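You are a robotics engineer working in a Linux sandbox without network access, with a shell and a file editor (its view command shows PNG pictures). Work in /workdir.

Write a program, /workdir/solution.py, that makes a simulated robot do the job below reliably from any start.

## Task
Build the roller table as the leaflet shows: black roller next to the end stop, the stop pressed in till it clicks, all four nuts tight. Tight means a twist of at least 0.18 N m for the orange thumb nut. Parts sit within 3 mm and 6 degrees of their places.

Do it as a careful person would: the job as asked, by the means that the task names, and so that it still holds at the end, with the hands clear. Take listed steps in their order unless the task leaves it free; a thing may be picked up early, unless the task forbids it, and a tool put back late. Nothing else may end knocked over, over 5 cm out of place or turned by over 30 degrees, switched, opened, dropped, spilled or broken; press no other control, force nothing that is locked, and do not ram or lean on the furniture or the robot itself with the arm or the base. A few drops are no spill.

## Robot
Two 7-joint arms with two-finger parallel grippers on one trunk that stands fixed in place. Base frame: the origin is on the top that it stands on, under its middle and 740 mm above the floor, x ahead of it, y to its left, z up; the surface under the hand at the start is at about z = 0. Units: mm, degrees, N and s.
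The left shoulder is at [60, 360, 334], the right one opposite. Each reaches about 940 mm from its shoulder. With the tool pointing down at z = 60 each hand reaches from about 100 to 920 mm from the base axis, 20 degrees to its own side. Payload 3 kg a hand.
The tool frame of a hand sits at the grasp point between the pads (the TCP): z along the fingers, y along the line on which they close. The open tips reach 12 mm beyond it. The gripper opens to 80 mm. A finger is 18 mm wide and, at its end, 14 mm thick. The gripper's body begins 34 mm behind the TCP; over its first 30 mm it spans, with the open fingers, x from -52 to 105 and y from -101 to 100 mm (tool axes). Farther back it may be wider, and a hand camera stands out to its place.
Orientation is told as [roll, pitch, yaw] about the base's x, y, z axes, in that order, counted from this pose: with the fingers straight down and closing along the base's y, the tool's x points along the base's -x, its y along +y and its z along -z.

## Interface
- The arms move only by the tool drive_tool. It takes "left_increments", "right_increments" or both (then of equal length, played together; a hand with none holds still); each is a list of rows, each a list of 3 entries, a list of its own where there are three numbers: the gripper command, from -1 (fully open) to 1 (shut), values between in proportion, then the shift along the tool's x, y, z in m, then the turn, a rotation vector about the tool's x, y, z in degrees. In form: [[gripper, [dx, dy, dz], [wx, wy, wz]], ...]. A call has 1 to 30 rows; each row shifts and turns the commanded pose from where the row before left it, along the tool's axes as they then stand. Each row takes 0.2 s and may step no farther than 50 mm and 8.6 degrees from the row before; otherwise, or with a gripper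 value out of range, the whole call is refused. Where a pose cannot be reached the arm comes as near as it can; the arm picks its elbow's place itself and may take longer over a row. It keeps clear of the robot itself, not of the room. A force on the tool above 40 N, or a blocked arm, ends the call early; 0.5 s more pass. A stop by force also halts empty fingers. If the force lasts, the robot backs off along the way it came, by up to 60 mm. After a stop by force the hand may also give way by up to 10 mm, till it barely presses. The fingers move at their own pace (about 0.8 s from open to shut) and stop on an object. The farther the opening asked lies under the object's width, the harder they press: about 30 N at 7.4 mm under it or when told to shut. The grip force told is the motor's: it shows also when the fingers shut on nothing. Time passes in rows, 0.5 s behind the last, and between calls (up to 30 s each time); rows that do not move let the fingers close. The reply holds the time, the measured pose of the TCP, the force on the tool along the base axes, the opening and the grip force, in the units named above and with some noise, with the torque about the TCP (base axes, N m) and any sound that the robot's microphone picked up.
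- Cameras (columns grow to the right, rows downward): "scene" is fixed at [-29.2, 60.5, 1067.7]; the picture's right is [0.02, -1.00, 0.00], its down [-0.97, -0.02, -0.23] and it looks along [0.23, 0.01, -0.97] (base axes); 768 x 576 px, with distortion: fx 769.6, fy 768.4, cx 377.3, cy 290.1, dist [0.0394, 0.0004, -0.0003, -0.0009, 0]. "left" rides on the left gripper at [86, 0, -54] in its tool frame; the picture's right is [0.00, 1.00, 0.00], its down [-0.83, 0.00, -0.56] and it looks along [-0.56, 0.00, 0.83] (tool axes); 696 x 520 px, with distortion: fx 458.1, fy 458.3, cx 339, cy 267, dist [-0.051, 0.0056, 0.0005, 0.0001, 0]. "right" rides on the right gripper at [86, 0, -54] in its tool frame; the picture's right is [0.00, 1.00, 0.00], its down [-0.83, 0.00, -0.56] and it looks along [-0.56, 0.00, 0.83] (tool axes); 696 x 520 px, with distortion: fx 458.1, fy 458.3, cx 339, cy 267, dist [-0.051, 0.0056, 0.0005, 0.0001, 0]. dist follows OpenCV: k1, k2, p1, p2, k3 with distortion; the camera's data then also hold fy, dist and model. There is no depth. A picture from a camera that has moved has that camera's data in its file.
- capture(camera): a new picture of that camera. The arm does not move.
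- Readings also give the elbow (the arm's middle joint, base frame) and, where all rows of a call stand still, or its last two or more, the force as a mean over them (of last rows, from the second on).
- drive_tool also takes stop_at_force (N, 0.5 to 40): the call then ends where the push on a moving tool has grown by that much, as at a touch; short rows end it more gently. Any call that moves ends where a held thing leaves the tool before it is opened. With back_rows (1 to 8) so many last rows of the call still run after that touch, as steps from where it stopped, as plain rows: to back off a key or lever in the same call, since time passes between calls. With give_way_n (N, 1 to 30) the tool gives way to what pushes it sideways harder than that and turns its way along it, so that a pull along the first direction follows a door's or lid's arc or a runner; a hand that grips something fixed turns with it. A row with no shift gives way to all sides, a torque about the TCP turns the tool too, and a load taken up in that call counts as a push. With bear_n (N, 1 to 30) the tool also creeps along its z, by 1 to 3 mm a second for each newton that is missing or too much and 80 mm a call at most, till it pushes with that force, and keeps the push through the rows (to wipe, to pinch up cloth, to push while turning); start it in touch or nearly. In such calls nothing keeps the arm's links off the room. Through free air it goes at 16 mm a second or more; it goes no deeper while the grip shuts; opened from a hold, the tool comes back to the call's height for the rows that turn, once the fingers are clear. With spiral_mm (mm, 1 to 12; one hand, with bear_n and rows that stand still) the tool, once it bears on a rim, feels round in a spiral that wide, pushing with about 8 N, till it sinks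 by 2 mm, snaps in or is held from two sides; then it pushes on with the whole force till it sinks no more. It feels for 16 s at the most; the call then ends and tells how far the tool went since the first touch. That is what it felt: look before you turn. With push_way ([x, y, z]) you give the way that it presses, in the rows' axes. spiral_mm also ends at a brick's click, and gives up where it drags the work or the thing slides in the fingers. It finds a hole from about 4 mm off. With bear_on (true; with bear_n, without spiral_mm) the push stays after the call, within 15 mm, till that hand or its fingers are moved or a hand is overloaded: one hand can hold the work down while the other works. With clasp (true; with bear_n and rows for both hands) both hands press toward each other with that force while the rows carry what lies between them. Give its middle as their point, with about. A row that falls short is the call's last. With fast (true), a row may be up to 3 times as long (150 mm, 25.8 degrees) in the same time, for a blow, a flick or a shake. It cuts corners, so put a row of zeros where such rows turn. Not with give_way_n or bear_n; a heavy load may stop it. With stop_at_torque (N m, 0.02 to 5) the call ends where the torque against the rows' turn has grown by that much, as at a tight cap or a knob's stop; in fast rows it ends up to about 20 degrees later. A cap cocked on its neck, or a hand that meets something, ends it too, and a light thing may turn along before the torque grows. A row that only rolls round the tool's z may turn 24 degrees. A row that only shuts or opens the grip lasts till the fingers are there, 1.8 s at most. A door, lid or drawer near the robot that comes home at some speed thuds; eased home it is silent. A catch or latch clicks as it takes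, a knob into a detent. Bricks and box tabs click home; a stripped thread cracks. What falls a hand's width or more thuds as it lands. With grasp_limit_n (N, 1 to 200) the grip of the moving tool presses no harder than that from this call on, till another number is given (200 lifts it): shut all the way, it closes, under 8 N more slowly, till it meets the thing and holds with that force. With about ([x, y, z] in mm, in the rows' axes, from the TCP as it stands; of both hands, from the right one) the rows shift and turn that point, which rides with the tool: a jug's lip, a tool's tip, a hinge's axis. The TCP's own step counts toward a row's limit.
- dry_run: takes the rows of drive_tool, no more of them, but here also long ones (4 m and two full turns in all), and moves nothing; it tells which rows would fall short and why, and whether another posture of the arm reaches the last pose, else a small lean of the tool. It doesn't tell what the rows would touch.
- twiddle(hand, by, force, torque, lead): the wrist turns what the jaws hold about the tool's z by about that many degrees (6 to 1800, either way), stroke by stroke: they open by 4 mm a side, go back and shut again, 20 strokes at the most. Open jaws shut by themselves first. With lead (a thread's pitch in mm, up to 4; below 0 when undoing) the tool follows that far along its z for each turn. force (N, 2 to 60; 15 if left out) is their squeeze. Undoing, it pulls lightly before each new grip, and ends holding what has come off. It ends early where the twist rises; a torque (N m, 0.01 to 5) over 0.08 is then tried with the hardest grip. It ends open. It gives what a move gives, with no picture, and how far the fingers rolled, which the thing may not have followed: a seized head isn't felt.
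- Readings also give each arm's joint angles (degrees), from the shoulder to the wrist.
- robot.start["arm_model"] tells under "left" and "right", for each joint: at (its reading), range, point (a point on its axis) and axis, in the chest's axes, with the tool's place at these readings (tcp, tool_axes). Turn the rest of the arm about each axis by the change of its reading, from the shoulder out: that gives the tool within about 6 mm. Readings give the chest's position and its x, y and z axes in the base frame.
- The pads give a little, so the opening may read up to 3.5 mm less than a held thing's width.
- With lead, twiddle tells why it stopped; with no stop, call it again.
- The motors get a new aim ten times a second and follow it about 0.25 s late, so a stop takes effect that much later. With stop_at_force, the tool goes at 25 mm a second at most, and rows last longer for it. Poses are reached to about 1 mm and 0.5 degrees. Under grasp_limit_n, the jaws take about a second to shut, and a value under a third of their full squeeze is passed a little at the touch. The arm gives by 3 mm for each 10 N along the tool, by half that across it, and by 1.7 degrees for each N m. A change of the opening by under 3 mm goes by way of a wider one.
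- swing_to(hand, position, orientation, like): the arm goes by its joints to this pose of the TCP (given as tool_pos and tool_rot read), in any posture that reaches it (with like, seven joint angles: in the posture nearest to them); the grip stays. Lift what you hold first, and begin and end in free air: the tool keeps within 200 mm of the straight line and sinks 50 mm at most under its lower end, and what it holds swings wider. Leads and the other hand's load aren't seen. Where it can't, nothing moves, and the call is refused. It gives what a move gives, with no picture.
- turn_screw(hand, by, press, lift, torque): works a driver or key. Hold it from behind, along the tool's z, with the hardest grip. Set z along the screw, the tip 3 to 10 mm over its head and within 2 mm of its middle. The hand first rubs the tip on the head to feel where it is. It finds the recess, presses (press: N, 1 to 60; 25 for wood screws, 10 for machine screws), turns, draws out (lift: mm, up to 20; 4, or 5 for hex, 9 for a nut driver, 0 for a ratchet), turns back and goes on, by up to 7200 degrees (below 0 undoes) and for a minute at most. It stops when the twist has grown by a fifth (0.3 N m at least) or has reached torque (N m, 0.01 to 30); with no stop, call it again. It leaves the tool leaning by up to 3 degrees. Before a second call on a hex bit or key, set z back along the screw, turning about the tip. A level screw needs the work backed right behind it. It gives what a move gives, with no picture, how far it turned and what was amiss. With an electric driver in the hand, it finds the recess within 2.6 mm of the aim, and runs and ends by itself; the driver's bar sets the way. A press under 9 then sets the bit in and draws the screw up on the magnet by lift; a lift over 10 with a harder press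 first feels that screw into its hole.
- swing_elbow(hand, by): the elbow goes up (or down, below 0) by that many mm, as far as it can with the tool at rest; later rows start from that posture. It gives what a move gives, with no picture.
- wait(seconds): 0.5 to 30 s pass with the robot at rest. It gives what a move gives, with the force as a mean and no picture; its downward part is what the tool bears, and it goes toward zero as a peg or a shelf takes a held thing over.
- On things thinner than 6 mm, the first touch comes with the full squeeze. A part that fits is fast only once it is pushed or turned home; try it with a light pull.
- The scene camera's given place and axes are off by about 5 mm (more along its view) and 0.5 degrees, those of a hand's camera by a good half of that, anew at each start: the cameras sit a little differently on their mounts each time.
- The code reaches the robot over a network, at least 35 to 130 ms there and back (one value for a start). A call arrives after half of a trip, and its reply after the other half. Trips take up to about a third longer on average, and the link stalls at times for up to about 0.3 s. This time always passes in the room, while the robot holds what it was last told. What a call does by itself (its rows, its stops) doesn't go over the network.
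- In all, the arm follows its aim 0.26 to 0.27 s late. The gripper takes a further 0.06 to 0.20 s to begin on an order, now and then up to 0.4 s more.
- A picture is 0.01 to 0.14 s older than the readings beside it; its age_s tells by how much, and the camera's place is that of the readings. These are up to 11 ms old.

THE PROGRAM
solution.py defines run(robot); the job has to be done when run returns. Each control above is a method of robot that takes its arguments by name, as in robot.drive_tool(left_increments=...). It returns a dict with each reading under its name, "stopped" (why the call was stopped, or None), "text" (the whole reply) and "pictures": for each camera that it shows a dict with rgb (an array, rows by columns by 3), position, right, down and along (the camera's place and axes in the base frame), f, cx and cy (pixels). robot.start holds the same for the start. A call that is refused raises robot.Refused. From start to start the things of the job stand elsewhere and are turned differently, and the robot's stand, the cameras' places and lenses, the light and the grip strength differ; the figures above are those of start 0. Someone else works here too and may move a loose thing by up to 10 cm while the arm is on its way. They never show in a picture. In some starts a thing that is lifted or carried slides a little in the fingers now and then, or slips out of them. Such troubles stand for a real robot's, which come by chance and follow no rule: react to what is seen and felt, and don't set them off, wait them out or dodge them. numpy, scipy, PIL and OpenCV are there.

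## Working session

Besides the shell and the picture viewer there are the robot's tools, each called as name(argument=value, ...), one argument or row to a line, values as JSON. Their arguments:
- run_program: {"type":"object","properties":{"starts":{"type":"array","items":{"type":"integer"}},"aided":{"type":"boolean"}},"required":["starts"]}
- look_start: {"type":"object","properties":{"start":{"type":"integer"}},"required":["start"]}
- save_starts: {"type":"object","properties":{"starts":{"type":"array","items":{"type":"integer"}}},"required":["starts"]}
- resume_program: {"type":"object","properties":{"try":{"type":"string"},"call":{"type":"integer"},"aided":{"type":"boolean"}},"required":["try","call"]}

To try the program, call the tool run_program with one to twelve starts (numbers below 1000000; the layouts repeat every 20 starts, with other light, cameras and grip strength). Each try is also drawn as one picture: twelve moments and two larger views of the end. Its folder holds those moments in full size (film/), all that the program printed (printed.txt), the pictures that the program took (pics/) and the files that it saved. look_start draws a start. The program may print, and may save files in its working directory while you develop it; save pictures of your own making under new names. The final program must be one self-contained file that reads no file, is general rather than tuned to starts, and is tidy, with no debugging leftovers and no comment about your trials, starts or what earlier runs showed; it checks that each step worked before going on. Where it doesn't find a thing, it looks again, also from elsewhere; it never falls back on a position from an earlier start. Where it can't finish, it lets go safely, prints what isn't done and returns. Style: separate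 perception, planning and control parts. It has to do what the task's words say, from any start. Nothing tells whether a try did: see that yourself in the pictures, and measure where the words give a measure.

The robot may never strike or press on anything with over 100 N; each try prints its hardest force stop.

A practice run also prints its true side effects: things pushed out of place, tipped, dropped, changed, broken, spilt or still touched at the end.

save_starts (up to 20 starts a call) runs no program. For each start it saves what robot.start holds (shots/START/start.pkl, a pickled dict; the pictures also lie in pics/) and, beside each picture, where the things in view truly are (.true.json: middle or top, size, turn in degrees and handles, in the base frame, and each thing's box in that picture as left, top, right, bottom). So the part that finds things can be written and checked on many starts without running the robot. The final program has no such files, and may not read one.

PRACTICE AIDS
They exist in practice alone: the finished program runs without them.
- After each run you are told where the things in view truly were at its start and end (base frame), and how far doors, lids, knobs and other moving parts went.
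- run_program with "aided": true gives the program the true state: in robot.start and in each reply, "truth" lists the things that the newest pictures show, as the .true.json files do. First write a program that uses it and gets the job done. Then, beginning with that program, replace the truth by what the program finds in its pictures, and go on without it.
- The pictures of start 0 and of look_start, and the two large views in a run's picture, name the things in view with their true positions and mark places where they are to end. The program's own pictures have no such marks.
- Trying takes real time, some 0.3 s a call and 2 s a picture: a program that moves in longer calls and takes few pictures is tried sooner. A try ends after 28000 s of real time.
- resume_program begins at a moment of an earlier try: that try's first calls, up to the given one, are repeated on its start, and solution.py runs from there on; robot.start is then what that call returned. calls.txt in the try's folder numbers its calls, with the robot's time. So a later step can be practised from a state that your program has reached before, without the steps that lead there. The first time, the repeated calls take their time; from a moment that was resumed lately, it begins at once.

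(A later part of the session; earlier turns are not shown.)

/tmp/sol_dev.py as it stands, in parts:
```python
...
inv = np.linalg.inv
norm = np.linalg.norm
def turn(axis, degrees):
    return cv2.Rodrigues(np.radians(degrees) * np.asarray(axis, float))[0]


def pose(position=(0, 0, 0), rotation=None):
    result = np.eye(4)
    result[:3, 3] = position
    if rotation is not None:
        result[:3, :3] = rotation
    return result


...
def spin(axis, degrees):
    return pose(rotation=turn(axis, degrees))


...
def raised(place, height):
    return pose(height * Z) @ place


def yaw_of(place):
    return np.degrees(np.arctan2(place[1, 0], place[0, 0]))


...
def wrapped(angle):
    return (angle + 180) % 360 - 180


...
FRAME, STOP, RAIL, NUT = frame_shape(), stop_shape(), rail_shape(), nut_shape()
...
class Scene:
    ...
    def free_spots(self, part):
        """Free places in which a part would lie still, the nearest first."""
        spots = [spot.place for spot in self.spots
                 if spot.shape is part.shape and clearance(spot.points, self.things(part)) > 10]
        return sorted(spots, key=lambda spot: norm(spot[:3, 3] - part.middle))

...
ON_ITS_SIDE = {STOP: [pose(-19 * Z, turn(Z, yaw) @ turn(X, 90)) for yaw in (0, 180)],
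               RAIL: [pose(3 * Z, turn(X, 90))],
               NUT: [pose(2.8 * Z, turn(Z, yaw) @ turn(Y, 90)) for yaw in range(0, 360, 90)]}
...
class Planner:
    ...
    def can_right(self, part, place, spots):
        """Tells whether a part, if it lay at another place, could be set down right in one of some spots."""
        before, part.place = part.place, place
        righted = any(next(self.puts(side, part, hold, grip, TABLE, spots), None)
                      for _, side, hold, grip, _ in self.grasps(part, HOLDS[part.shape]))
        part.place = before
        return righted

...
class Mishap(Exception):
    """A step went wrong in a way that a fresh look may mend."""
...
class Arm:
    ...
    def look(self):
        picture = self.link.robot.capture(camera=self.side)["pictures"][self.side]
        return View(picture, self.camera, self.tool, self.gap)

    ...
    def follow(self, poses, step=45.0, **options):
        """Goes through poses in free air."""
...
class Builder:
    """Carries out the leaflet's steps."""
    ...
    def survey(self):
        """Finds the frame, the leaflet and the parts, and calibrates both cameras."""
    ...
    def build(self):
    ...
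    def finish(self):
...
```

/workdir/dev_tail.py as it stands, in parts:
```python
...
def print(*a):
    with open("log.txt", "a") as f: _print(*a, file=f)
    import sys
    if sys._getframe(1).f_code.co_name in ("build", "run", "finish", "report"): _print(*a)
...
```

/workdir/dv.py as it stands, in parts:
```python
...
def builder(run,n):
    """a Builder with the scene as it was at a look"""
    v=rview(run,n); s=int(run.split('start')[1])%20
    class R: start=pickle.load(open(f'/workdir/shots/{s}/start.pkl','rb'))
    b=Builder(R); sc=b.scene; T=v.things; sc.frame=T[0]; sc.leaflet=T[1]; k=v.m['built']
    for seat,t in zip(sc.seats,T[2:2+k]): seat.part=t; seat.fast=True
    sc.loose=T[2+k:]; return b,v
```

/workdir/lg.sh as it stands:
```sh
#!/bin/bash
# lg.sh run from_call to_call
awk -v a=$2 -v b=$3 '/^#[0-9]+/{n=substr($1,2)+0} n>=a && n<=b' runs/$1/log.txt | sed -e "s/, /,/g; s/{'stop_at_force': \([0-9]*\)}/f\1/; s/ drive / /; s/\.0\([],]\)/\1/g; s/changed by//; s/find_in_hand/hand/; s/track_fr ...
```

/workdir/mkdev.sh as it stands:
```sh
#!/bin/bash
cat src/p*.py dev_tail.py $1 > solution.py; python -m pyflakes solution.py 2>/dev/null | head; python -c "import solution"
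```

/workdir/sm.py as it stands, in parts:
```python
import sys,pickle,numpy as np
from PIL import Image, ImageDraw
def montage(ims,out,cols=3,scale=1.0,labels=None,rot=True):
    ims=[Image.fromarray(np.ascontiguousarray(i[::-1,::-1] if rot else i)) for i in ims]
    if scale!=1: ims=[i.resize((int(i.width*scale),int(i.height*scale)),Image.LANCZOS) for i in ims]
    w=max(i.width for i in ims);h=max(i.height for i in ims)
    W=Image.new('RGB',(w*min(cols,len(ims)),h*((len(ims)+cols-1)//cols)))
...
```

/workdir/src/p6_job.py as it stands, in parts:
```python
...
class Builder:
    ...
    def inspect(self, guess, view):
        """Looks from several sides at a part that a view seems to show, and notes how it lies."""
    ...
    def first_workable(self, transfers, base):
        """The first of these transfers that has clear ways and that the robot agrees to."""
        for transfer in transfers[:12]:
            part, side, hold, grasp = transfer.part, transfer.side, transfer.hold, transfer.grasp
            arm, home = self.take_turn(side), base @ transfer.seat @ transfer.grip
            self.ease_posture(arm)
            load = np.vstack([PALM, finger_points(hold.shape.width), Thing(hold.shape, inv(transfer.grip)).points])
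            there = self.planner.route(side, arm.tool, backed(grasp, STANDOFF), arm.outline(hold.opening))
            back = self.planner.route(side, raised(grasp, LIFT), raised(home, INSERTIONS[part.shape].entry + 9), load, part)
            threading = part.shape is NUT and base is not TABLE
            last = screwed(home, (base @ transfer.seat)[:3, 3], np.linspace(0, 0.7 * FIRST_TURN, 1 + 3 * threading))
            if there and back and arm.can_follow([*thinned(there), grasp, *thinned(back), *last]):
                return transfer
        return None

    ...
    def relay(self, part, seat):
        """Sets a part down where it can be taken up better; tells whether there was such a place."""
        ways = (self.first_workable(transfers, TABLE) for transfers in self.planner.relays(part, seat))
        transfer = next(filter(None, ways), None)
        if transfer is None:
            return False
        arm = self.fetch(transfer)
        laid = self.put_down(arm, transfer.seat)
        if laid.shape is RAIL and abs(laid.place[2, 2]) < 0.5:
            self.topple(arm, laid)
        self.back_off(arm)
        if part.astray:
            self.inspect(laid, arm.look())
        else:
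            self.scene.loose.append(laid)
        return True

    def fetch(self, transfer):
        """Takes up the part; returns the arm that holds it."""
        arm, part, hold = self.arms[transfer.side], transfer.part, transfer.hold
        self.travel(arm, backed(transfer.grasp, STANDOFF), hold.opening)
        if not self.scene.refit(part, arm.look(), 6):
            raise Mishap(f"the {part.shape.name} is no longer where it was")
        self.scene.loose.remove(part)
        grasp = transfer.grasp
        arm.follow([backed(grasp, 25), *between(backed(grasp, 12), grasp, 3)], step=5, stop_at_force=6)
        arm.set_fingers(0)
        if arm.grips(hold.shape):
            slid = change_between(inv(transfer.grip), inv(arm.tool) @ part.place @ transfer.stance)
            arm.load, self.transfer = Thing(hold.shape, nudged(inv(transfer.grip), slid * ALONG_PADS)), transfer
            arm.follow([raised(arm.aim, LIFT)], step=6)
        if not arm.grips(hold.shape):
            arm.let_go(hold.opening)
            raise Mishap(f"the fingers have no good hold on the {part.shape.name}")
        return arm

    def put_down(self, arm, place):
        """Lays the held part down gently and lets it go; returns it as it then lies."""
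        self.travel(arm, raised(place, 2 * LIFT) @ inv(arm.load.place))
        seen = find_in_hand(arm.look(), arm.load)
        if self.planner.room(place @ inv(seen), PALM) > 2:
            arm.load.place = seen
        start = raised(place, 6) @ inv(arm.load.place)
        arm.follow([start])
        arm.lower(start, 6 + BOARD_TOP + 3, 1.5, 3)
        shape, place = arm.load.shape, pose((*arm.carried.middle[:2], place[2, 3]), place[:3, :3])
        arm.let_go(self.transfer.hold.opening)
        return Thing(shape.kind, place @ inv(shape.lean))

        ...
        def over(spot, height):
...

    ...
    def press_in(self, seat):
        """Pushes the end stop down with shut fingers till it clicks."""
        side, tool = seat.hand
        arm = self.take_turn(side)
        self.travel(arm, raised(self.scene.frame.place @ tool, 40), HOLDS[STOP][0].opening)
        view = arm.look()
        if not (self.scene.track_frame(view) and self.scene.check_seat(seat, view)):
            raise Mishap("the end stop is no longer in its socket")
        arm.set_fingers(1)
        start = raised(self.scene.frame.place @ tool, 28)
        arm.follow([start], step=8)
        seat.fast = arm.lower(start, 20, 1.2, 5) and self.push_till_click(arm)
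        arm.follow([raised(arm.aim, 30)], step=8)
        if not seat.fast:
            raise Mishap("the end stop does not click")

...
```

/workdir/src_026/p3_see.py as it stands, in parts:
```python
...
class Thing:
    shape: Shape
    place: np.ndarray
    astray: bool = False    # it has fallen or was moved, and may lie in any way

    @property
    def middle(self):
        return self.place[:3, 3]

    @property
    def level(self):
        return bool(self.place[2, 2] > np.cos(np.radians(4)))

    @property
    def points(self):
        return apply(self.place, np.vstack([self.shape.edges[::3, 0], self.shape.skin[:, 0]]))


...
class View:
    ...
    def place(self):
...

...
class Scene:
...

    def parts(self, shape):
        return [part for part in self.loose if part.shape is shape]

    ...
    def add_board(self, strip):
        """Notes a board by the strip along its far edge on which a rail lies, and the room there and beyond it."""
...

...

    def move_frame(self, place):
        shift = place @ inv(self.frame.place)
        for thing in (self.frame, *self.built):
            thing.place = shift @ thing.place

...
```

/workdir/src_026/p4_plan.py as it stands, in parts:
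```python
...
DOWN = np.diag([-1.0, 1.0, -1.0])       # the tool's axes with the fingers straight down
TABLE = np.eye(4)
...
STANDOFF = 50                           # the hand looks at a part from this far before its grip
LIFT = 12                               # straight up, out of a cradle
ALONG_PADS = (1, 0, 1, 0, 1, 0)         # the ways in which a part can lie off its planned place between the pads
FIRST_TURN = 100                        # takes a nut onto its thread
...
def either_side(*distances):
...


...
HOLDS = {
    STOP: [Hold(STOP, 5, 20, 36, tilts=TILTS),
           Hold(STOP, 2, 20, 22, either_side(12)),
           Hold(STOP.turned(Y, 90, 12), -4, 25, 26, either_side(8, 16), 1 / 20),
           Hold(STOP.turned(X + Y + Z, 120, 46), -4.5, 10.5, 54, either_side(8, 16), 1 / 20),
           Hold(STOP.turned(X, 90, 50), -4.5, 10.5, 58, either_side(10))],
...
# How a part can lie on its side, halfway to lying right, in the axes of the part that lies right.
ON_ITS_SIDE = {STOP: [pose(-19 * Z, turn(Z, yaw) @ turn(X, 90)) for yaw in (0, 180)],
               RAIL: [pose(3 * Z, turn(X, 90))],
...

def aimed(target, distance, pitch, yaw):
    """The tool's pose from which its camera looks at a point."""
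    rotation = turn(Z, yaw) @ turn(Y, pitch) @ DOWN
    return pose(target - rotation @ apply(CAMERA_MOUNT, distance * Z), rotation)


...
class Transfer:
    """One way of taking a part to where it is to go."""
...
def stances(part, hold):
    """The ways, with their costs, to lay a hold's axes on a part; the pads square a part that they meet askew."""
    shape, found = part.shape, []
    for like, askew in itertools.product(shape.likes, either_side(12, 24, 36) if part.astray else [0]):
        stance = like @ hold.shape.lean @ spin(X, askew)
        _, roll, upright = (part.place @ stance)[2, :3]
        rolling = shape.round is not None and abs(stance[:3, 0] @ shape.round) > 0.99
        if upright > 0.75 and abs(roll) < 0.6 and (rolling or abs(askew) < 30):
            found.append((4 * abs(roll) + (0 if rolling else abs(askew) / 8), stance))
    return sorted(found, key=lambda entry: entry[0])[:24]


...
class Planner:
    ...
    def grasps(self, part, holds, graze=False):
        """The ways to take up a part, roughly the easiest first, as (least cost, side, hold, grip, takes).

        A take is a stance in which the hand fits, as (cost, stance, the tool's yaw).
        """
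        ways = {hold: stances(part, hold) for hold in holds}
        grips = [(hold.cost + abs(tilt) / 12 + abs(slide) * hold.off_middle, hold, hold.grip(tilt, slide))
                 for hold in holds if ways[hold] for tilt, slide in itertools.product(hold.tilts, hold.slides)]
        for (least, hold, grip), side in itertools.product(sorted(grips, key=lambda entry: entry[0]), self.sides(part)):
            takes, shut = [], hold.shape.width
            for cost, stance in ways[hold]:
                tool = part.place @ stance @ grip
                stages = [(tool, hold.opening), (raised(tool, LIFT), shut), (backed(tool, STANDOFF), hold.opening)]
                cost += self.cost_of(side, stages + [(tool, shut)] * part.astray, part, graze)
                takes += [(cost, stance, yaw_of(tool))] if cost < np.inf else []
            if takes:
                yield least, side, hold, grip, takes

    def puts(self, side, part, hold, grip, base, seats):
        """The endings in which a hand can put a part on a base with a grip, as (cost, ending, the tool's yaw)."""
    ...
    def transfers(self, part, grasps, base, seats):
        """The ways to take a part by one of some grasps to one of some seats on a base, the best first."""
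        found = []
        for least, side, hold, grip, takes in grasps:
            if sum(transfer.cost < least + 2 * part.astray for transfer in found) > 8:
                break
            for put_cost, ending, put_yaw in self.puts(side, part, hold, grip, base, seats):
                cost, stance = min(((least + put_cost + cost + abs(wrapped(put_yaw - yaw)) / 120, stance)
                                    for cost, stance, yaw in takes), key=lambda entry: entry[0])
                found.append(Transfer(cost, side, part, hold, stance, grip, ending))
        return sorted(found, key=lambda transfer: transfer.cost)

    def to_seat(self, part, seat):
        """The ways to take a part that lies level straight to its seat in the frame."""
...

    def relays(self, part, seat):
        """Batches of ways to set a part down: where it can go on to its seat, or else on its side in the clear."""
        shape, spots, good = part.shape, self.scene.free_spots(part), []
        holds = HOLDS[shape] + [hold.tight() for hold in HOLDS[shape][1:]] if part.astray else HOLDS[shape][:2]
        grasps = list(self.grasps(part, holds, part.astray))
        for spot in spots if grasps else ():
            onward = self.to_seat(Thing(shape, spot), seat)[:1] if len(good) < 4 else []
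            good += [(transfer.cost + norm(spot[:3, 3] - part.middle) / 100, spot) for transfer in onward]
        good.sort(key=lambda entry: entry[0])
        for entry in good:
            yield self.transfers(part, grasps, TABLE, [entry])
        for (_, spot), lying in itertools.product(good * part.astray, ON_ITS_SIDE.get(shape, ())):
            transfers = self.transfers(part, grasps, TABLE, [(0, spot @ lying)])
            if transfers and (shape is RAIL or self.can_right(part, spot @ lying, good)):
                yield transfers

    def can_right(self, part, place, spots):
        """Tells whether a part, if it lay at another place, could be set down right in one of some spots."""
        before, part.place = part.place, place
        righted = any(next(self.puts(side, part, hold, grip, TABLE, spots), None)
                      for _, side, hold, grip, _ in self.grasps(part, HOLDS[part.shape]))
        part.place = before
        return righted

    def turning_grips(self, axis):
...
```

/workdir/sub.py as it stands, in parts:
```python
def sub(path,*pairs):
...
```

```bash
cd /workdir; cat sub.py; cat > v.py <<'E'
from sub import sub
sub('src/p3_see.py',
("""    astray: bool = False    # it has fallen or was moved, and may lie in any way
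""","""    astray: bool = False    # it has fallen or was moved, and may lie in any way
    sided: bool = False     # it must end with its own z up, though it looks the same either way
"""),
("""    def move_frame(self, place):""","""    def note_upside_down(self, seat):
        \"\"\"Counts the part in a seat as a loose one that has to be turned over.\"\"\"
        self.loose.append(Thing(seat.shape, seat.part.place @ spin(Y, 180), astray=True, sided=True))
        seat.part = seat.hand = None

    def move_frame(self, place):"""))
sub('src/p4_plan.py',
("""LIFT = 12                               # straight up, out of a cradle
""",""),
("""ON_ITS_SIDE = {STOP: [pose(-19 * Z, turn(Z, yaw) @ turn(X, 90)) for yaw in (0, 180)],""",
 """ON_ITS_SIDE = {STOP: [pose(-sink * Z, turn(Z, yaw) @ turn(axis, 90))
                      for axis, sink in ((X, 19), (Y, 2)) for yaw in (0, 180)],"""),
("""def aimed(target""","""def lifted(tool, part):
    \"\"\"The tool's pose with the part drawn straight up out of its cradle, pocket or socket.\"\"\"
    return raised(tool, 20 if part.shape is STOP else 12)


def aimed(target"""),
("(raised(tool, LIFT), shut)","(lifted(tool, part), shut)"),
("""                cost, stance = min(((least + put_cost + cost + abs(wrapped(put_yaw - yaw)) / 120, stance)
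                                    for cost, stance, yaw in takes), key=lambda entry: entry[0])
                found.append(Transfer(cost, side, part, hold, stance, grip, ending))
""","""                options = [Transfer(least + put_cost + cost + abs(wrapped(put_yaw - yaw)) / 120,
                                    side, part, hold, stance, grip, ending) for cost, stance, yaw in takes
                           if not part.sided or (inv(seats[0][1]) @ ending @ inv(stance))[2, 2] > 0.5]
                found += sorted(options, key=lambda transfer: transfer.cost)[:1]
"""),
("""        righted = any(next(self.puts(side, part, hold, grip, TABLE, spots), None)
                      for _, side, hold, grip, _ in self.grasps(part, HOLDS[part.shape]))
""","""        righted = any(self.transfers(part, [grasp], TABLE, [spot])
                      for grasp in self.grasps(part, HOLDS[part.shape]) for spot in spots)
"""))
sub('src/p6_job.py',
("raised(grasp, LIFT), raised(home","lifted(grasp, part), raised(home"),
("arm.follow([raised(arm.aim, LIFT)], step=6)","arm.follow([lifted(arm.aim, part)], step=6)"),
("raised(place, 2 * LIFT) @","raised(place, 24) @"),
("""        if part.astray:
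            self.inspect(laid, arm.look())
""","""        if part.sided:
            self.scene.loose.append(replace(part, place=laid.place @ transfer.hold.shape.lean @ inv(transfer.stance)))
        elif part.astray:
            self.inspect(laid, arm.look())
"""),
("""            raise Mishap("the end stop does not click")""","""            self.scene.note_upside_down(seat)
            raise Mishap("the end stop does not click this way up")"""))
E
python v.py; grep -n LIFT src/*.py; cat tall.py | head -40
cat > v.py <<'E'
from dv import *
import time
for run,n in (('027_start0',126),('027_start1',134),('027_start8',149)):
    b,v=builder(run,n); sc=b.scene
    for t in [t for t in v.things if t.shape is RAIL]:
        foot=raised(t.place,-6); sc.add_board(foot if foot[0,1]>0 else foot@spin(Z,180))
    seat=sc.seats[0]
    if not seat.part: seat.part=Thing(STOP,sc.frame.place@seat.place)
    sc.note_upside_down(seat); part=sc.loose[-1]
    for k in range(4):
        t0=time.time()
        ts=b.planner.to_seat(part,seat.place)
        if ts: print('  to seat',ts[0].side,ts[0].cost); break
        ts=next(filter(None,b.planner.relays(part,seat.place)),None)
        if not ts: print('  none',time.time()-t0); break
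        t=ts[0]; e=lambda T:Rotation.from_matrix(T[:3,:3]@DOWN).as_euler('xyz',degrees=True)
        print(run,t.side,round(t.cost,1),len(ts),t.hold.shape.width,e(t.grasp),e(t.seat@t.grip),t.seat[:3,3],round(time.time()-t0,1))
        part.place=t.seat@inv(t.stance); print('   top',part.place[:3,2])
E
python v.py
```

```text
def sub(path,*pairs):
    s=open(path).read()
    for a,b in pairs:
        assert s.count(a)==1,(path,a,s.count(a))
        s=s.replace(a,b)
    open(path,'w').write(s)
def between(path,a,b,new):
    s=open(path).read(); i=s.index(a); j=s.index(b,i) if b else len(s)
    open(path,'w').write(s[:i]+new+s[j:])
"""offline: plan the whole job on the true layouts"""
from tstray import *
for s in map(int,sys.argv[1:]):
    b=scene_for(s); sc,pl=b.scene,b.planner; out=[]; t0=time.time()
    for S in sc.seats:
        parts=sorted(sc.parts(S.shape),key=lambda p:norm(p.middle-(sc.frame.place@S.place)[:3,3]))
        tr=next(filter(None,(workable(b,pl.to_seat(p,S.place),sc.frame.place) for p in parts)),None); n=0
        for p in parts if not tr else ():
            o,tr=solve(b,p,S); n=len(o)-1
            if tr: break
        out.append(S.shape.name[:3]+'~'*n+(f"{tr.side[0].upper()}{tr.cost:.1f}" if tr else 'FAIL'))
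        sc.loose.remove(tr.part if tr else parts[0]); S.part=Thing(S.shape,sc.frame.place@S.place)
    print(s,round(time.time()-t0),' '.join(out),flush=True)
  none 20.59673023223877
  none 20.47663640975952
  none 21.351577758789062
```

```bash
cd /workdir; cat > v.py <<'E'
from dv import *
import time
e=lambda T:Rotation.from_matrix(T[:3,:3]@DOWN).as_euler('xyz',degrees=True)
for run,n in (('027_start0',126),):
    b,v=builder(run,n); sc=b.scene; pl=b.planner
    for t in [t for t in v.things if t.shape is RAIL]:
        foot=raised(t.place,-6); sc.add_board(foot if foot[0,1]>0 else foot@spin(Z,180))
    seat=sc.seats[0]
    if not seat.part: seat.part=Thing(STOP,sc.frame.place@seat.place)
    sc.note_upside_down(seat); part=sc.loose[-1]
    G=list(pl.grasps(part,HOLDS[STOP],True)); print(len(G))
    for g in G: print(round(g[0],1),g[1],g[2].tips,g[3][:3,3],e(g[3])[1].round(),[(round(t[0],1),round(t[2])) for t in g[4]][:3]) if abs(e(g[3])[1])>22 and g[2].tips==2 else 0
    spots=sc.free_spots(part); print([(s[:3,3].round(),round(yaw_of(s))) for s in spots])
    for s in spots[:4]:
        for ly in ON_ITS_SIDE[STOP]:
            ts=pl.transfers(part,G,TABLE,[(0,s@ly)]); print(len(ts), ts and (ts[0].cost,pl.can_right(part,s@ly,[(0,x) for x in spots[:4]])))
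E
python v.py
```

```text
82
2.0 left 2 [ 0.74  0.   16.62] 24.0 [(np.float64(0.0), 180), (np.float64(0.0), 0), (np.float64(2.3), 5)]
2.0 right 2 [ 0.74  0.   16.62] 24.0 [(np.float64(0.0), 180), (np.float64(0.0), 0), (np.float64(2.3), 5)]
2.0 left 2 [-0.74  0.   16.62] -24.0 [(np.float64(0.0), 0), (np.float64(2.3), -6), (np.float64(2.3), 5)]
2.0 right 2 [-0.74  0.   16.62] -24.0 [(np.float64(0.0), 0), (np.float64(2.3), -6), (np.float64(2.3), 5)]
2.7 left 2 [ 1.04  0.   16.95] 32.0 [(np.float64(0.0), 180), (np.float64(0.0), 0), (np.float64(4.7), 7)]
2.7 right 2 [ 1.04  0.   16.95] 32.0 [(np.float64(0.0), 180), (np.float64(0.0), 0), (np.float64(4.7), 7)]
2.7 left 2 [-1.04  0.   16.95] -32.0 [(np.float64(0.0), 0), (np.float64(4.7), -8), (np.float64(2.3), 7)]
2.7 right 2 [-1.04  0.   16.95] -32.0 [(np.float64(0.0), 0), (np.float64(4.7), -8), (np.float64(2.3), 7)]
3.0 left 2 [-11.26   0.    16.62] 24.0 [(np.float64(0.0), 180), (np.float64(0.0), 0), (np.float64(2.3), 5)]
3.0 right 2 [-11.26   0.    16.62] 24.0 [(np.float64(0.0), 180), (np.float64(0.0), 0), (np.float64(2.3), 5)]
3.0 left 2 [12.74  0.   16.62] 24.0 [(np.float64(0.0), 180), (np.float64(0.0), 0), (np.float64(2.8), 5)]
3.0 right 2 [12.74  0.   16.62] 24.0 [(np.float64(0.0), 180), (np.float64(0.0), 0), (np.float64(2.8), 5)]
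3.0 left 2 [-12.74   0.    16.62] -24.0 [(np.float64(0.0), 0), (np.float64(2.8), -6), (np.float64(2.3), 5)]
3.0 right 2 [-12.74   0.    16.62] -24.0 [(np.float64(0.0), 0), (np.float64(2.8), -6), (np.float64(2.3), 5)]
3.0 left 2 [11.26  0.   16.62] -24.0 [(np.float64(0.0), 0), (np.float64(2.3), -6), (np.float64(2.3), 5)]
3.0 right 2 [11.26  0.   16.62] -24.0 [(np.float64(0.0), 0), (np.float64(2.3), -6), (np.float64(2.3), 5)]
3.3 left 2 [ 1.36  0.   16.98] 40.0 [(np.float64(0.0), 180), (np.float64(2.5), 0), (np.float64(2.3), -10)]
3.3 right 2 [ 1.36  0.   16.98] 40.0 [(np.float64(0.0), 180), (np.float64(2.5), 0), (np.float64(2.3), -10)]
3.3 left 2 [-1.36  0.   16.98] -40.0 [(np.float64(0.0), 0), (np.float64(2.3), 10), (np.float64(4.6), 19)]
3.3 right 2 [-1.36  0.   16.98] -40.0 [(np.float64(0.0), 0), (np.float64(2.3), 10), (np.float64(2.3), 170)]
3.7 left 2 [-10.96   0.    16.95] 32.0 [(np.float64(0.0), 180), (np.float64(0.0), 0), (np.float64(2.3), 7)]
3.7 right 2 [-10.96   0.    16.95] 32.0 [(np.float64(0.0), 180), (np.float64(0.0), 0), (np.float64(2.3), 7)]
3.7 left 2 [13.04  0.   16.95] 32.0 [(np.float64(0.0), 180), (np.float64(0.0), 0), (np.float64(4.8), 7)]
3.7 right 2 [13.04  0.   16.95] 32.0 [(np.float64(0.0), 180), (np.float64(0.0), 0), (np.float64(4.8), 7)]
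3.7 left 2 [-13.04   0.    16.95] -32.0 [(np.float64(0.0), 0), (np.float64(4.8), -8), (np.float64(5.1), -173)]
3.7 right 2 [-13.04   0.    16.95] -32.0 [(np.float64(0.0), 0), (np.float64(4.8), -8), (np.float64(2.3), 7)]
3.7 left 2 [10.96  0.   16.95] -32.0 [(np.float64(0.0), 0), (np.float64(2.3), -8), (np.float64(2.3), 7)]
3.7 right 2 [10.96  0.   16.95] -32.0 [(np.float64(0.0), 0), (np.float64(2.3), -8), (np.float64(2.3), 7)]
4.2 left 2 [ 1.69  0.   16.61] 50.0 [(np.float64(19.9), -14), (np.float64(2.3), -166), (np.float64(6.7), -26)]
4.2 right 2 [ 1.69  0.   16.61] 50.0 [(np.float64(19.9), -14), (np.float64(2.3), -166), (np.float64(6.7), -26)]
4.3 left 2 [-10.64   0.    16.98] 40.0 [(np.float64(0.0), 180), (np.float64(0.0), 0), (np.float64(2.9), 10)]
4.3 right 2 [-10.64   0.    16.98] 40.0 [(np.float64(0.0), 180), (np.float64(0.0), 0), (np.float64(2.9), 10)]
4.3 left 2 [13.36  0.   16.98] 40.0 [(np.float64(0.0), 180), (np.float64(8.5), 0), (np.float64(5.9), 10)]
4.3 right 2 [13.36  0.   16.98] 40.0 [(np.float64(0.0), 180), (np.float64(8.5), 0), (np.float64(5.9), 10)]
4.3 left 2 [-13.36   0.    16.98] -40.0 [(np.float64(0.0), 0), (np.float64(5.7), -10), (np.float64(5.9), -170)]
4.3 right 2 [-13.36   0.    16.98] -40.0 [(np.float64(0.0), 0), (np.float64(5.7), -10), (np.float64(2.3), 10)]
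4.3 left 2 [10.64  0.   16.98] -40.0 [(np.float64(0.0), 0), (np.float64(2.9), -10), (np.float64(2.9), -170)]
4.3 right 2 [10.64  0.   16.98] -40.0 [(np.float64(0.0), 0), (np.float64(2.9), -10), (np.float64(2.3), 10)]
4.8 left 2 [ 1.91  0.   16.08] 57.0 [(np.float64(2.5), -163), (np.float64(6.0), -148)]
4.8 right 2 [ 1.91  0.   16.08] 57.0 [(np.float64(2.5), -163), (np.float64(6.0), -148)]
5.2 left 2 [-10.31   0.    16.61] 50.0 [(np.float64(0.6), 180), (np.float64(13.7), 0), (np.float64(12.0), 14)]
5.2 right 2 [-10.31   0.    16.61] 50.0 [(np.float64(0.6), 180), (np.float64(13.7), 0), (np.float64(12.0), 14)]
5.2 left 2 [13.69  0.   16.61] 50.0 [(np.float64(2.3), -166), (np.float64(10.1), -26), (np.float64(4.6), -154)]
5.2 right 2 [13.69  0.   16.61] 50.0 [(np.float64(2.3), -166), (np.float64(10.1), -26), (np.float64(4.6), -154)]
5.8 left 2 [13.91  0.   16.08] 57.0 [(np.float64(2.3), -163), (np.float64(4.6), -148)]
5.8 right 2 [13.91  0.   16.08] 57.0 [(np.float64(2.3), -163), (np.float64(4.6), -148)]
[(array([ 407., -102.,   25.]), -90), (array([ 407., -102.,   25.]), 0), (array([ 482., -102.,   25.]), -90), (array([ 482., -102.,   25.]), 0), (array([ 407., -262.,   25.]), -90), (array([ 407., -262.,   25.]), 0), (array([ 482., -262.,   25.]), -90), (array([ 482., -262.,   25.]), 0), (array([411., 520.,  25.]), -90), (array([411., 520.,  25.]), 0), (array([486., 520.,  25.]), -90), (array([486., 520.,  25.]), 0)]
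0 []
0 []
4 (np.float64(5.08153464501567), True)
9 (np.float64(4.418465637753304), True)
0 []
0 []
0 []
12 (np.float64(4.8315346454381665), True)
0 []
0 []
0 []
8 (np.float64(4.0851323009965395), False)
0 []
0 []
8 (np.float64(3.335132301419038), True)
11 (np.float64(4.8315346454381665), True)
```

```bash
cd /workdir; cat > v.py <<'E'
from sub import sub
sub('src/p3_see.py',
("""    def parts(self, shape):""","""    @contextlib.contextmanager
    def lacking(self, part):
        \"\"\"The scene as it will be once a loose part has been taken up.\"\"\"
        self.loose.remove(part)
        yield
        self.loose.append(part)

    def parts(self, shape):"""))
sub('src/p4_plan.py',
("""        for spot in spots if grasps else ():
            onward = self.to_seat(Thing(shape, spot), seat)[:1] if len(good) < 4 else []
            good += [(transfer.cost + norm(spot[:3, 3] - part.middle) / 100, spot) for transfer in onward]
""","""        with self.scene.lacking(part):
            for spot in spots if grasps else ():
                onward = self.to_seat(Thing(shape, spot), seat)[:1] if len(good) < 4 else []
                good += [(transfer.cost + norm(spot[:3, 3] - part.middle) / 100, spot) for transfer in onward]
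"""),
("""        before, part.place = part.place, place
        righted = any(self.transfers(part, [grasp], TABLE, [spot])
                      for grasp in self.grasps(part, HOLDS[part.shape]) for spot in spots)
        part.place = before
        return righted
""","""        moved = replace(part, place=place)
        with self.scene.lacking(part):
            return any(self.transfers(moved, [grasp], TABLE, [spot])
                       for grasp in self.grasps(moved, HOLDS[part.shape]) for spot in spots)
"""))
E
python v.py
cat > v.py <<'E'
from dv import *
import time
for run,n in (('027_start0',126),('027_start1',134),('027_start8',149)):
    b,v=builder(run,n); sc=b.scene
    for t in [t for t in v.things if t.shape is RAIL]:
        foot=raised(t.place,-6); sc.add_board(foot if foot[0,1]>0 else foot@spin(Z,180))
    seat=sc.seats[0]
    if not seat.part: seat.part=Thing(STOP,sc.frame.place@seat.place)
    sc.note_upside_down(seat); part=sc.loose[-1]
    for k in range(4):
        t0=time.time()
        ts=b.planner.to_seat(part,seat.place)
        if ts: print('  to seat',ts[0].side,ts[0].cost); break
        ts=next(filter(None,b.planner.relays(part,seat.place)),None)
        if not ts: print('  none',time.time()-t0); break
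        t=ts[0]; e=lambda T:Rotation.from_matrix(T[:3,:3]@DOWN).as_euler('xyz',degrees=True)
        print(run,t.side,round(t.cost,1),len(ts),t.hold.shape.width,e(t.grasp),e(t.seat@t.grip),t.seat[:3,3],round(time.time()-t0,1))
        part.place=t.seat@inv(t.stance); print('   top',part.place[:3,2], part in sc.loose)
E
python v.py
```

```text
027_start0 left 4.8 15 12 [ -0.   -40.   179.66] [ 0.   50.   -0.12] [ 406.84 -102.32   23.  ] 36.2
   top [-1.  0.  0.] True
027_start0 left 8.9 5 12 [ 13.1  -23.44  -5.41] [ 0.   66.   -0.12] [ 406.84 -102.32   25.  ] 23.4
   top [ 0. -0.  1.] True
  to seat left 0.10179884301795727
027_start1 left 7.6 2 12 [ -0.   -40.   178.63] [  0.    50.   179.67] [ 403.25 -258.92   23.  ] 29.7
   top [ 1.   -0.01 -0.  ] True
027_start1 right 4.9 14 12 [  0.   -24.   179.67] [-0.   66.   -0.33] [ 403.25 -258.92   25.  ] 8.1
   top [0. 0. 1.] True
  to seat right 0.4653038664031087
027_start8 left 7.7 4 12 [  0.   -40.   166.05] [  0.    50.   179.87] [404.14 -95.79  23.  ] 33.2
   top [ 1. -0. -0.] True
027_start8 left 6.7 24 12 [ -13.1   -23.44 -174.84] [ -0.    66.   -90.13] [404.14 -95.79  25.  ] 21.9
   top [0. 0. 1.] True
  to seat left 0.7348603815810206
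```

```bash
cd /workdir; cat > v.py <<'E'
from sub import sub
sub('src/p4_plan.py',
("""    shape, found = part.shape, []
    for like, askew in itertools.product(shape.likes, either_side(12, 24, 36) if part.astray else [0]):
""","""    shape, found = part.shape, []
    askews = either_side(12, 24, 36) if part.astray and not part.sided else [0]
    for like, askew in itertools.product(shape.likes, askews):
"""))
E
python v.py
cat > x8.py <<'E'

# ---- practice harness: stands the end stop on its head first, and stops after it
_ptc = Builder.push_till_click
def _ptc2(self, arm):
    r = _ptc(self, arm); arm.look()
    t = [x for x in (self.link.robot.truth or []) if 'stop' in x['name']]
    _print('CLICK', r, [(x['centre'], x['yaw'], x['tilt']) for x in t]); return r
Builder.push_till_click = _ptc2
def run(robot):
    b = Builder(robot); b.survey(); b.survey = lambda: None
    p = b.scene.parts(STOP)[0]; p.place = p.place @ spin(Y, 180); p.astray = p.sided = True
    b.scene.seats = b.scene.seats[:1]
    try: b.build()
    except Mishap as m: _print('gave up', m)
    b.finish(); print('end')
E
./mkdev.sh x8.py
```

```text
(no output)
```

run_program(
  starts=[0,1,8],
  aided=true,
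)

```text
start 0: the program ran to its end; ended at 244 s after 109 calls; force stops 0; side effects: none; picture: runs/028_start0/film.png
truly, at the start (base frame, mm): roller table frame middle [297.0, 126.0, 36.0], turned -90.0 degrees; silver roller middle [271.0, 537.0, 21.0], turned -90.0 degrees; silver roller middle [270.0, 473.0, 21.0], turned -90.0 degrees; silver roller middle [270.0, 409.0, 21.0], turned -90.0 degrees; silver roller middle [270.0, 345.0, 21.0], turned -90.0 degrees; silver roller middle [232.0, -79.0, 21.0], turned -90.0 degrees; black brake roller middle [232.0, -139.0, 21.0], turned -90.0 degrees; purple guide rail middle [336.0, 441.0, 14.0], turned -90.0 degrees; purple guide rail middle [330.0, -180.0, 14.0], turned -90.0 degrees; orange thumb nut middle [206.0, -234.0, 16.0], turned -90.0 degrees; orange thumb nut middle [206.0, -289.0, 16.0], turned -90.0 degrees; orange thumb nut middle [262.0, -234.0, 16.0], turned -90.0 degrees; orange thumb nut middle [262.0, -289.0, 16.0], turned -90.0 degrees; pink end stop middle [234.0, -185.0, 33.0], turned -90.0 degrees; leaflet middle [513.0, 252.0, 133.0], turned -93.0 degrees; right parts board of the roller table middle [264.0, -179.0, 8.0], turned -90.0 degrees
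truly, at the end (base frame, mm): roller table frame middle [297.0, 126.0, 36.0], turned -90.0 degrees; silver roller middle [271.0, 537.0, 21.0], turned -90.0 degrees; silver roller middle [270.0, 473.0, 21.0], turned -90.0 degrees; silver roller middle [270.0, 409.0, 21.0], turned -90.0 degrees; silver roller middle [270.0, 345.0, 21.0], turned -90.0 degrees; silver roller middle [232.0, -79.0, 21.0], turned -90.0 degrees; black brake roller middle [232.0, -139.0, 21.0], turned -90.0 degrees; purple guide rail middle [336.0, 441.0, 14.0], turned -90.0 degrees; purple guide rail middle [330.0, -180.0, 14.0], turned -90.0 degrees; orange thumb nut middle [206.0, -234.0, 16.0], turned -90.0 degrees; orange thumb nut middle [206.0, -289.0, 16.0], turned -90.0 degrees; orange thumb nut middle [262.0, -234.0, 16.0], turned -90.0 degrees; orange thumb nut middle [262.0, -289.0, 16.0], turned -90.0 degrees; pink end stop middle [296.0, -3.0, 55.0], turned 90.0 degrees; left parts board of the roller table middle [270.0, 441.0, 8.0], turned -90.0 degrees; green cloth middle [458.0, -706.0, 15.0]
end stop: the right hand was stopped on its way
end stop: the right hand was stopped on its way
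end stop: the right hand was stopped on its way
end stop: the right hand was stopped on its way
end stop: the right hand was stopped on its way
CLICK False [([296.0, -3.0, 55.0], 90.0, 179)]
CLICK False [([297.0, -3.0, 55.0], 90.0, 179)]
end stop: the end stop does not click this way up
gave up the end stop does not click this way up
end

start 1: the program ran to its end; ended at 231 s after 107 calls; force stops 0; side effects: none; picture: runs/028_start1/film.png
truly, at the start (base frame, mm): roller table frame middle [283.0, 136.0, 36.0], turned -91.0 degrees; silver roller middle [289.0, 537.0, 21.0], turned -89.0 degrees; silver roller middle [290.0, 473.0, 21.0], turned -89.0 degrees; silver roller middle [291.0, 409.0, 21.0], turned -89.0 degrees; silver roller middle [293.0, 345.0, 21.0], turned -89.0 degrees; silver roller middle [230.0, -76.0, 21.0], turned -90.0 degrees; black brake roller middle [230.0, -136.0, 21.0], turned -90.0 degrees; purple guide rail middle [357.0, 442.0, 14.0], turned -89.0 degrees; purple guide rail middle [329.0, -176.0, 14.0], turned -90.0 degrees; orange thumb nut middle [205.0, -231.0, 16.0], turned -90.0 degrees; orange thumb nut middle [205.0, -286.0, 16.0], turned -90.0 degrees; orange thumb nut middle [261.0, -231.0, 16.0], turned -90.0 degrees; orange thumb nut middle [261.0, -286.0, 16.0], turned -90.0 degrees; pink end stop middle [233.0, -182.0, 33.0], turned -90.0 degrees; leaflet middle [544.0, 137.0, 133.0], turned -90.0 degrees; right parts board of the roller table middle [263.0, -176.0, 8.0], turned -90.0 degrees
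truly, at the end (base frame, mm): roller table frame middle [283.0, 136.0, 36.0], turned -91.0 degrees; silver roller middle [289.0, 537.0, 21.0], turned -89.0 degrees; silver roller middle [290.0, 473.0, 21.0], turned -89.0 degrees; silver roller middle [291.0, 409.0, 21.0], turned -89.0 degrees; silver roller middle [293.0, 345.0, 21.0], turned -89.0 degrees; silver roller middle [230.0, -76.0, 21.0], turned -90.0 degrees; black brake roller middle [230.0, -136.0, 21.0], turned -90.0 degrees; purple guide rail middle [357.0, 442.0, 14.0], turned -89.0 degrees; purple guide rail middle [329.0, -176.0, 14.0], turned -90.0 degrees; orange thumb nut middle [205.0, -231.0, 16.0], turned -90.0 degrees; orange thumb nut middle [205.0, -286.0, 16.0], turned -90.0 degrees; orange thumb nut middle [261.0, -231.0, 16.0], turned -90.0 degrees; orange thumb nut middle [261.0, -286.0, 16.0], turned -90.0 degrees; pink end stop middle [280.0, 8.0, 55.0], turned 89.0 degrees; left parts board of the roller table middle [291.0, 441.0, 8.0], turned -89.0 degrees; green cloth middle [458.0, -706.0, 15.0]
end stop: the right hand was stopped on its way
end stop: the right hand was stopped on its way
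end stop: the right hand was stopped on its way
end stop: the right hand was stopped on its way
end stop: the right hand was stopped on its way
CLICK False [([280.0, 9.0, 55.0], 89.0, 179)]
CLICK False [([280.0, 9.0, 55.0], 89.0, 179)]
end stop: the end stop does not click this way up
gave up the end stop does not click this way up
end

start 8: the program ran to its end; ended at 290 s after 138 calls; force stops 0; side effects: none; picture: runs/028_start8/film.png
truly, at the start (base frame, mm): roller table frame middle [296.0, 133.0, 36.0], turned -104.0 degrees; silver roller middle [256.0, 484.0, 21.0], turned -86.0 degrees; silver roller middle [260.0, 420.0, 21.0], turned -86.0 degrees; silver roller middle [264.0, 356.0, 21.0], turned -86.0 degrees; silver roller middle [230.0, -76.0, 21.0], turned -90.0 degrees; black brake roller middle [230.0, -136.0, 21.0], turned -90.0 degrees; purple guide rail middle [324.0, 456.0, 14.0], turned -86.0 degrees; purple guide rail middle [329.0, -176.0, 14.0], turned -90.0 degrees; orange thumb nut middle [205.0, -231.0, 16.0], turned -90.0 degrees; orange thumb nut middle [205.0, -286.0, 16.0], turned -90.0 degrees; orange thumb nut middle [261.0, -231.0, 16.0], turned -90.0 degrees; orange thumb nut middle [261.0, -286.0, 16.0], turned -90.0 degrees; pink end stop middle [233.0, -182.0, 33.0], turned -90.0 degrees; leaflet middle [517.0, 216.0, 133.0], turned -88.0 degrees; right parts board of the roller table middle [263.0, -176.0, 8.0], turned -90.0 degrees; left parts board of the roller table middle [258.0, 452.0, 8.0], turned -86.0 degrees
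truly, at the end (base frame, mm): roller table frame middle [296.0, 133.0, 36.0], turned -104.0 degrees; silver roller middle [252.0, 547.0, 21.0], turned -86.0 degrees; silver roller middle [256.0, 484.0, 21.0], turned -86.0 degrees; silver roller middle [260.0, 420.0, 21.0], turned -86.0 degrees; silver roller middle [264.0, 356.0, 21.0], turned -86.0 degrees; silver roller middle [230.0, -76.0, 21.0], turned -90.0 degrees; black brake roller middle [230.0, -136.0, 21.0], turned -90.0 degrees; purple guide rail middle [324.0, 456.0, 14.0], turned -86.0 degrees; purple guide rail middle [329.0, -176.0, 14.0], turned -90.0 degrees; orange thumb nut middle [205.0, -231.0, 16.0], turned -90.0 degrees; orange thumb nut middle [205.0, -286.0, 16.0], turned -90.0 degrees; orange thumb nut middle [261.0, -231.0, 16.0], turned -90.0 degrees; orange thumb nut middle [261.0, -286.0, 16.0], turned -90.0 degrees; pink end stop middle [265.0, 9.0, 55.0], turned 76.0 degrees; left parts board of the roller table middle [258.0, 452.0, 8.0], turned -86.0 degrees; green cloth middle [458.0, -706.0, 15.0]
end stop: the left hand was stopped on its way
end stop: the left hand was stopped on its way
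end stop: the left hand was stopped on its way
end stop: the left hand was stopped on its way
end stop: the left hand was stopped on its way
CLICK False [([266.0, 9.0, 55.0], 76.0, 179)]
CLICK False [([266.0, 10.0, 55.0], 76.0, 179)]
end stop: the end stop does not click this way up
gave up the end stop does not click this way up
end
```

```bash
cd /workdir; ./lg.sh 028_start0 27 60 220 | grep -v "^   fit refit \(sil\|bla\|nut\|rail\)\|look$\|scene"; ./lg.sh 028_start8 34 62 220 | grep -v "^   fit refit \(sil\|bla\|nut\|rail\)\|look$\|scene"
```

```text
#27 59.7 r9  [332.2,26.6,157.6] [0.3,33.7,0] F [0,-0.5,0.6] T -0.02 gap 80.2 q [20,126,34]  
== build_in end stop
   plan None 0
== relay
   plan None 0
   plan None 0
   plan None 0
   plan None 0
#29 dry every row is in reach
   plan (0,'right',5.1,[235,-185,33],[-13.4,0,17],[0,-40,0],[406,-100,23],90,(12,2),[0,-40,-180]) 4
#30 93.8 r30  [280.9,-184.5,88.7] [-0.1,-40.1,-179.8] F [0.7,-0.2,0.1] T 0.01 gap 22.3 q [30,153,-165]  
   fit refit end stop [-1.35,0.13,-0,-0,-0,-0] 0.88 74
#32 97.3 r14 f6 [246.9,-185.6,50.2] [-0.1,-40.1,-179.9] F [0,0,-0.9] T 0.02 gap 22.3 q [30,158,-165]  
#33 98.5 r1  [247,-185.6,50.2] [-0.1,-40.1,-179.9] F [0.5,0,-0.7] T -0.01 gap 11.5 q [30,158,-165]  
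#34 100.2 r5  [247.2,-185.6,70.3] [-0.1,-40.1,-179.9] F [-0.2,0.4,0] T -0.01 gap 11.5 q [32,158,-166]  
== put_down
#35 105.6 r23  [406.9,-83.7,59.4] [0.2,49.8,90.1] F [-1.5,-0.4,-0.6] T -0.01 gap 11.4 q [11,118,-15]  
   fit hand end stop [1.28,-0.22,-0.17,-0,-0.19,-0.01] 0.88 28
#37 106.9 r2  [406.3,-83.1,43.2] [0.2,50.3,89.7] F [-0.1,0.1,-0.2] T 0.04 gap 11.4 q [11,117,-14]  
#38 109.2 r13 f3 [406,-82,35.9] [0.2,50.3,89.7] F [0.6,0.6,-0.3] T 0.03 gap 11.5 q [11,116,-14] row 9: touch 
#39 110.2 r1  [405.9,-82.3,35.8] [0.2,50.3,89.7] F [-0.7,0.4,0.4] T 0.04 gap 21.5 q [11,116,-13]  
#40 112.4 r8  [406.2,-60.5,68.2] [0.2,50.2,89.7] F [0.3,0.7,0.8] T 0.04 gap 21.5 q [12,114,-15]  
   plan None 0
== relay
#41 dry every row is in reach
   plan (0,'right',3.7,[406,-99,23],[-16.8,0,10.6],[0,-24,0],[406,-100,25],90,(12,-4),[0,-24,90]) 15
#42 126.0 r25  [405.6,-136.8,78.2] [0,-23.9,89.7] F [0.8,0.4,0.3] T 0.02 gap 25.5 q [17,151,-129]  
   fit refit end stop [-0.46,0.1,-0.77,0,-0,0] 1.0 74
#44 129.5 r14 f6 [405.5,-116.2,33.1] [-0.1,-23.9,89.7] F [-0.1,0.7,0.6] T 0.0 gap 25.5 q [19,145,-141]  
#45 130.7 r1  [405.5,-116.2,33.1] [-0.1,-23.9,89.7] F [0.1,-0.4,0.3] T 0.01 gap 11.5 q [19,145,-141]  
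#46 132.3 r5  [404.8,-115.9,53.8] [-0.1,-23.9,89.7] F [0.7,0.2,0.3] T -0.03 gap 11.5 q [19,147,-135]  
== put_down
#47 137.6 r23  [416.3,-100.7,67.6] [0.5,65.7,0.3] F [0.5,-0.4,-0.5] T -0.01 gap 11.4 q [-4,102,12]  
   fit hand end stop [0.72,-0.15,-0.3,0,0.66,0] 0.79 20
#49 138.9 r2  [417.2,-100.3,49.8] [0.4,65.4,-0.3] F [0.7,-0.1,0.2] T 0.03 gap 11.4 q [-4,101,12]  
#50 141.0 r13 f3 [417,-100.3,42.2] [0.4,65.5,0.2] F [0.1,0.2,0.2] T 0.06 gap 11.5 q [-4,100,12] row 8: touch 
#51 142.0 r1  [417,-100.3,42.1] [0.3,65.5,0.2] F [0.2,0.3,0.7] T 0.02 gap 25.5 q [-4,100,12]  
#52 144.0 r8  [430,-99.9,62.3] [0.3,65.5,0.2] F [1.1,-0.1,0.7] T 0.02 gap 25.5 q [-4,98,12] row 7: the arm was blocked (hand on something outside) ['the right wrist leant on something,up to 20 N']
end stop: the right hand was stopped on its way
== recover
#53 145.3 r1  [430,-99.9,62.3] [0.3,65.5,0.2] F [0.7,-0.2,-0.8] T 0.03 gap 29.7 q [-4,98,12]  
#54 146.6 r7  [426.6,-100.4,73.8] [-0.2,66.3,-0.3] F [0.9,0.1,-0.3] T 0.01 gap 29.7 q [-4,99,13] row 4: the arm was blocked (hand on something outside) ['the right wrist leant on something,up to 39 N','hardest press of b
end stop: the right hand was stopped on its way
== recover
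#55 147.6 r1  [426.6,-100.4,73.8] [-0.2,66.3,-0.2] F [-1,0.7,-0.8] T -0.02 gap 33.5 q [-4,99,13]  ['the right wrist leant on something,up to 4 N','hardest press of base,trunk or arm so far: 37 N']
#56 148.9 r7  [424.2,-100.8,85.5] [-0.6,66.6,-0.5] F [-0.1,0.3,-0.7] T -0.02 gap 33.5 q [-3,100,13] row 4: the arm was blocked ['the right wrist leant on something,up to 55 N','hardest press of base,trunk or arm so far: 
end stop: the right hand was stopped on its way
== recover
#57 150.3 r1  [424.4,-100.7,85] [-0.5,66.4,-0.5] F [-0.4,-0.1,-0.1] T 0.0 gap 37.7 q [-3,100,13]  ['the right wrist leant on something,up to 9 N','hardest press of base,trunk or arm so far: 51 N']
#58 151.8 r9  [422.9,-100.6,99.4] [-0.7,66.8,-0.6] F [0.6,0.9,-0.4] T 0.02 gap 37.7 q [-3,100,14] row 5: the arm was blocked (hand on something outside) ['the right wrist leant on something,up to 41 N','hardest press of 
end stop: the right hand was stopped on its way
== recover
#59 152.8 r1  [422.9,-100.6,99.4] [-0.7,66.8,-0.5] F [0.4,-0.9,0.4] T -0.01 gap 41.7 q [-3,100,14]  ['the right wrist leant on something,up to 6 N','hardest press of base,trunk or arm so far: 51 N']
#60 154.2 r8  [422.4,-100.9,114.5] [-1,67.2,-0.8] F [0.2,-0.2,0] T 0.01 gap 41.7 q [-3,101,14] row 4: the arm was blocked (hand on something outside) ['the right wrist leant on something,up to 36 N','hardest press of bas
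end stop: the right hand was stopped on its way
== recover
#34 67.6 r23  [294,113.6,144.9] [0.3,15.2,45.2] F [-0.2,0,0.6] T 0.03 gap 80.2 q [22,120,20]  
#35 68.7 r2  [296.2,115.6,145.8] [-0.4,15.2,45] F [-0.4,0.1,0.8] T 0.01 gap 80.2 q [22,119,21]  
#37 71.6 r11  [312.6,40.9,158.1] [0,33.8,0.1] F [-0.2,0.5,-0.3] T 0.01 gap 80.2 q [19,126,35]  
== build_in end stop
   plan None 0
== relay
   plan None 0
   plan None 0
   plan None 0
   plan None 0
#39 dry every row is in reach
   plan (0,'right',7.6,[233,-182,33],[-13.4,0,17],[0,-40,0],[404,-96,23],90,(12,2),[0,-40,-179]) 2
#40 95.7 r30  [279,-179.8,88.6] [0.2,-40.1,-179.6] F [0.9,0.4,0.3] T -0.03 gap 22.8 q [27,153,-165]  
   fit refit end stop [-1.24,1.02,-0.28,-0,-0,0] 0.78 74
#42 99.2 r14 f6 [244.5,-182.3,50.4] [0.2,-40.1,-179.6] F [-0.2,-0.1,0.5] T 0.02 gap 22.8 q [25,157,-166]  
#43 100.2 r1  [244.6,-182.2,50.5] [0.1,-40.1,-179.1] F [0.5,0.2,0.8] T -0.06 gap 11.7 q [25,157,-166]  
#44 102.2 r5  [244.3,-181,70.1] [0.2,-40.1,-179.2] F [0.1,-0.4,1] T -0.02 gap 11.7 q [26,158,-166]  
== put_down
#45 108.0 r25  [387,-96.5,60.1] [0,50.1,179.8] F [-0.5,-0.5,-0.7] T 0.0 gap 11.7 q [28,153,-19]  
   fit hand end stop [-0.31,0.3,-0.06,0,-0.52,-0.06] 0.88 36
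#47 109.2 r2  [387.6,-95.6,41.3] [0,50.6,179.8] F [0.7,1.2,0] T 0.04 gap 11.7 q [28,151,-17]  
#48 111.6 r13 f3 [386,-95.8,34.6] [0,50.5,179.8] F [-0.5,0.1,0.8] T 0.0 gap 11.7 q [27,151,-16] row 9: touch 
#49 112.6 r1  [386,-95.9,34.5] [0,50.5,179.8] F [0.1,-0.3,0.2] T 0.0 gap 22.4 q [27,151,-16]  
#50 114.9 r8  [364.4,-95.8,66.9] [0,50.6,179.8] F [0.3,-0.8,-0.1] T 0.06 gap 22.4 q [30,155,-18]  
   plan None 0
== relay
   plan None 0
#51 128.9 r30  [388.5,-538.1,331.5] [-3.6,35.1,2.5] F [-0.5,0,-0.5] T 0.01 gap 22.4 q [-6,129,-19]  
#52 130.2 r3  [380.8,-540,340.2] [0,34.3,0.2] F [0.3,-0.5,-0.1] T -0.01 gap 22.4 q [-7,128,-19]  
#53 dry every row is in reach
   plan (0,'left',8.9,[403,-96,23],[-8.8,0,10.6],[0,-24,0],[404,-96,25],90,(12,-4),[0,-24,180]) 10
#54 137.5 l30  [507.7,66.6,309.6] [-17.2,-15.9,-135.7] F [0.1,-0.5,0.6] T 0.02 gap 26.2 q [-5,104,-112]  
#55 141.9 l19  [429.1,-95.6,78.1] [0.1,-24,179.8] F [0.9,-0.6,0] T 0.0 gap 26.2 q [4,104,-145]  
#56 142.9 l2  [433.1,-96,79.7] [0.1,-24,179.8] F [0.4,1,-0.5] T -0.04 gap 26.2 q [4,104,-145]  
   fit refit end stop [-0.27,-0.25,-0.34,-0,0,-0] 0.89 74
#58 146.4 l14 f6 [411.6,-97.5,33.4] [0.1,-24,179.8] F [0,-0.4,-0.3] T -0.02 gap 26.2 q [4,106,-146]  
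#59 147.4 l1  [411.9,-97.4,33.6] [-0.2,-24,179.9] F [0.2,0.3,-0.2] T 0.02 gap 11.4 q [4,106,-146]  
#60 149.0 l5  [412.6,-96.8,53.7] [-0.2,-24,179.9] F [0.3,-0.5,-0.1] T -0.01 gap 11.4 q [4,106,-146]  
== put_down
#61 155.6 l29  [401.9,-105,57.5] [-0.2,66,-90.1] F [-1.4,0,-1.3] T -0.02 gap 11.4 q [-25,53,-34]  
#62 156.6 l2  [405.1,-106.9,58.5] [-0.2,66,-90.1] F [0.1,-0.5,0.3] T 0.0 gap 11.4 q [-25,51,-34]  
```

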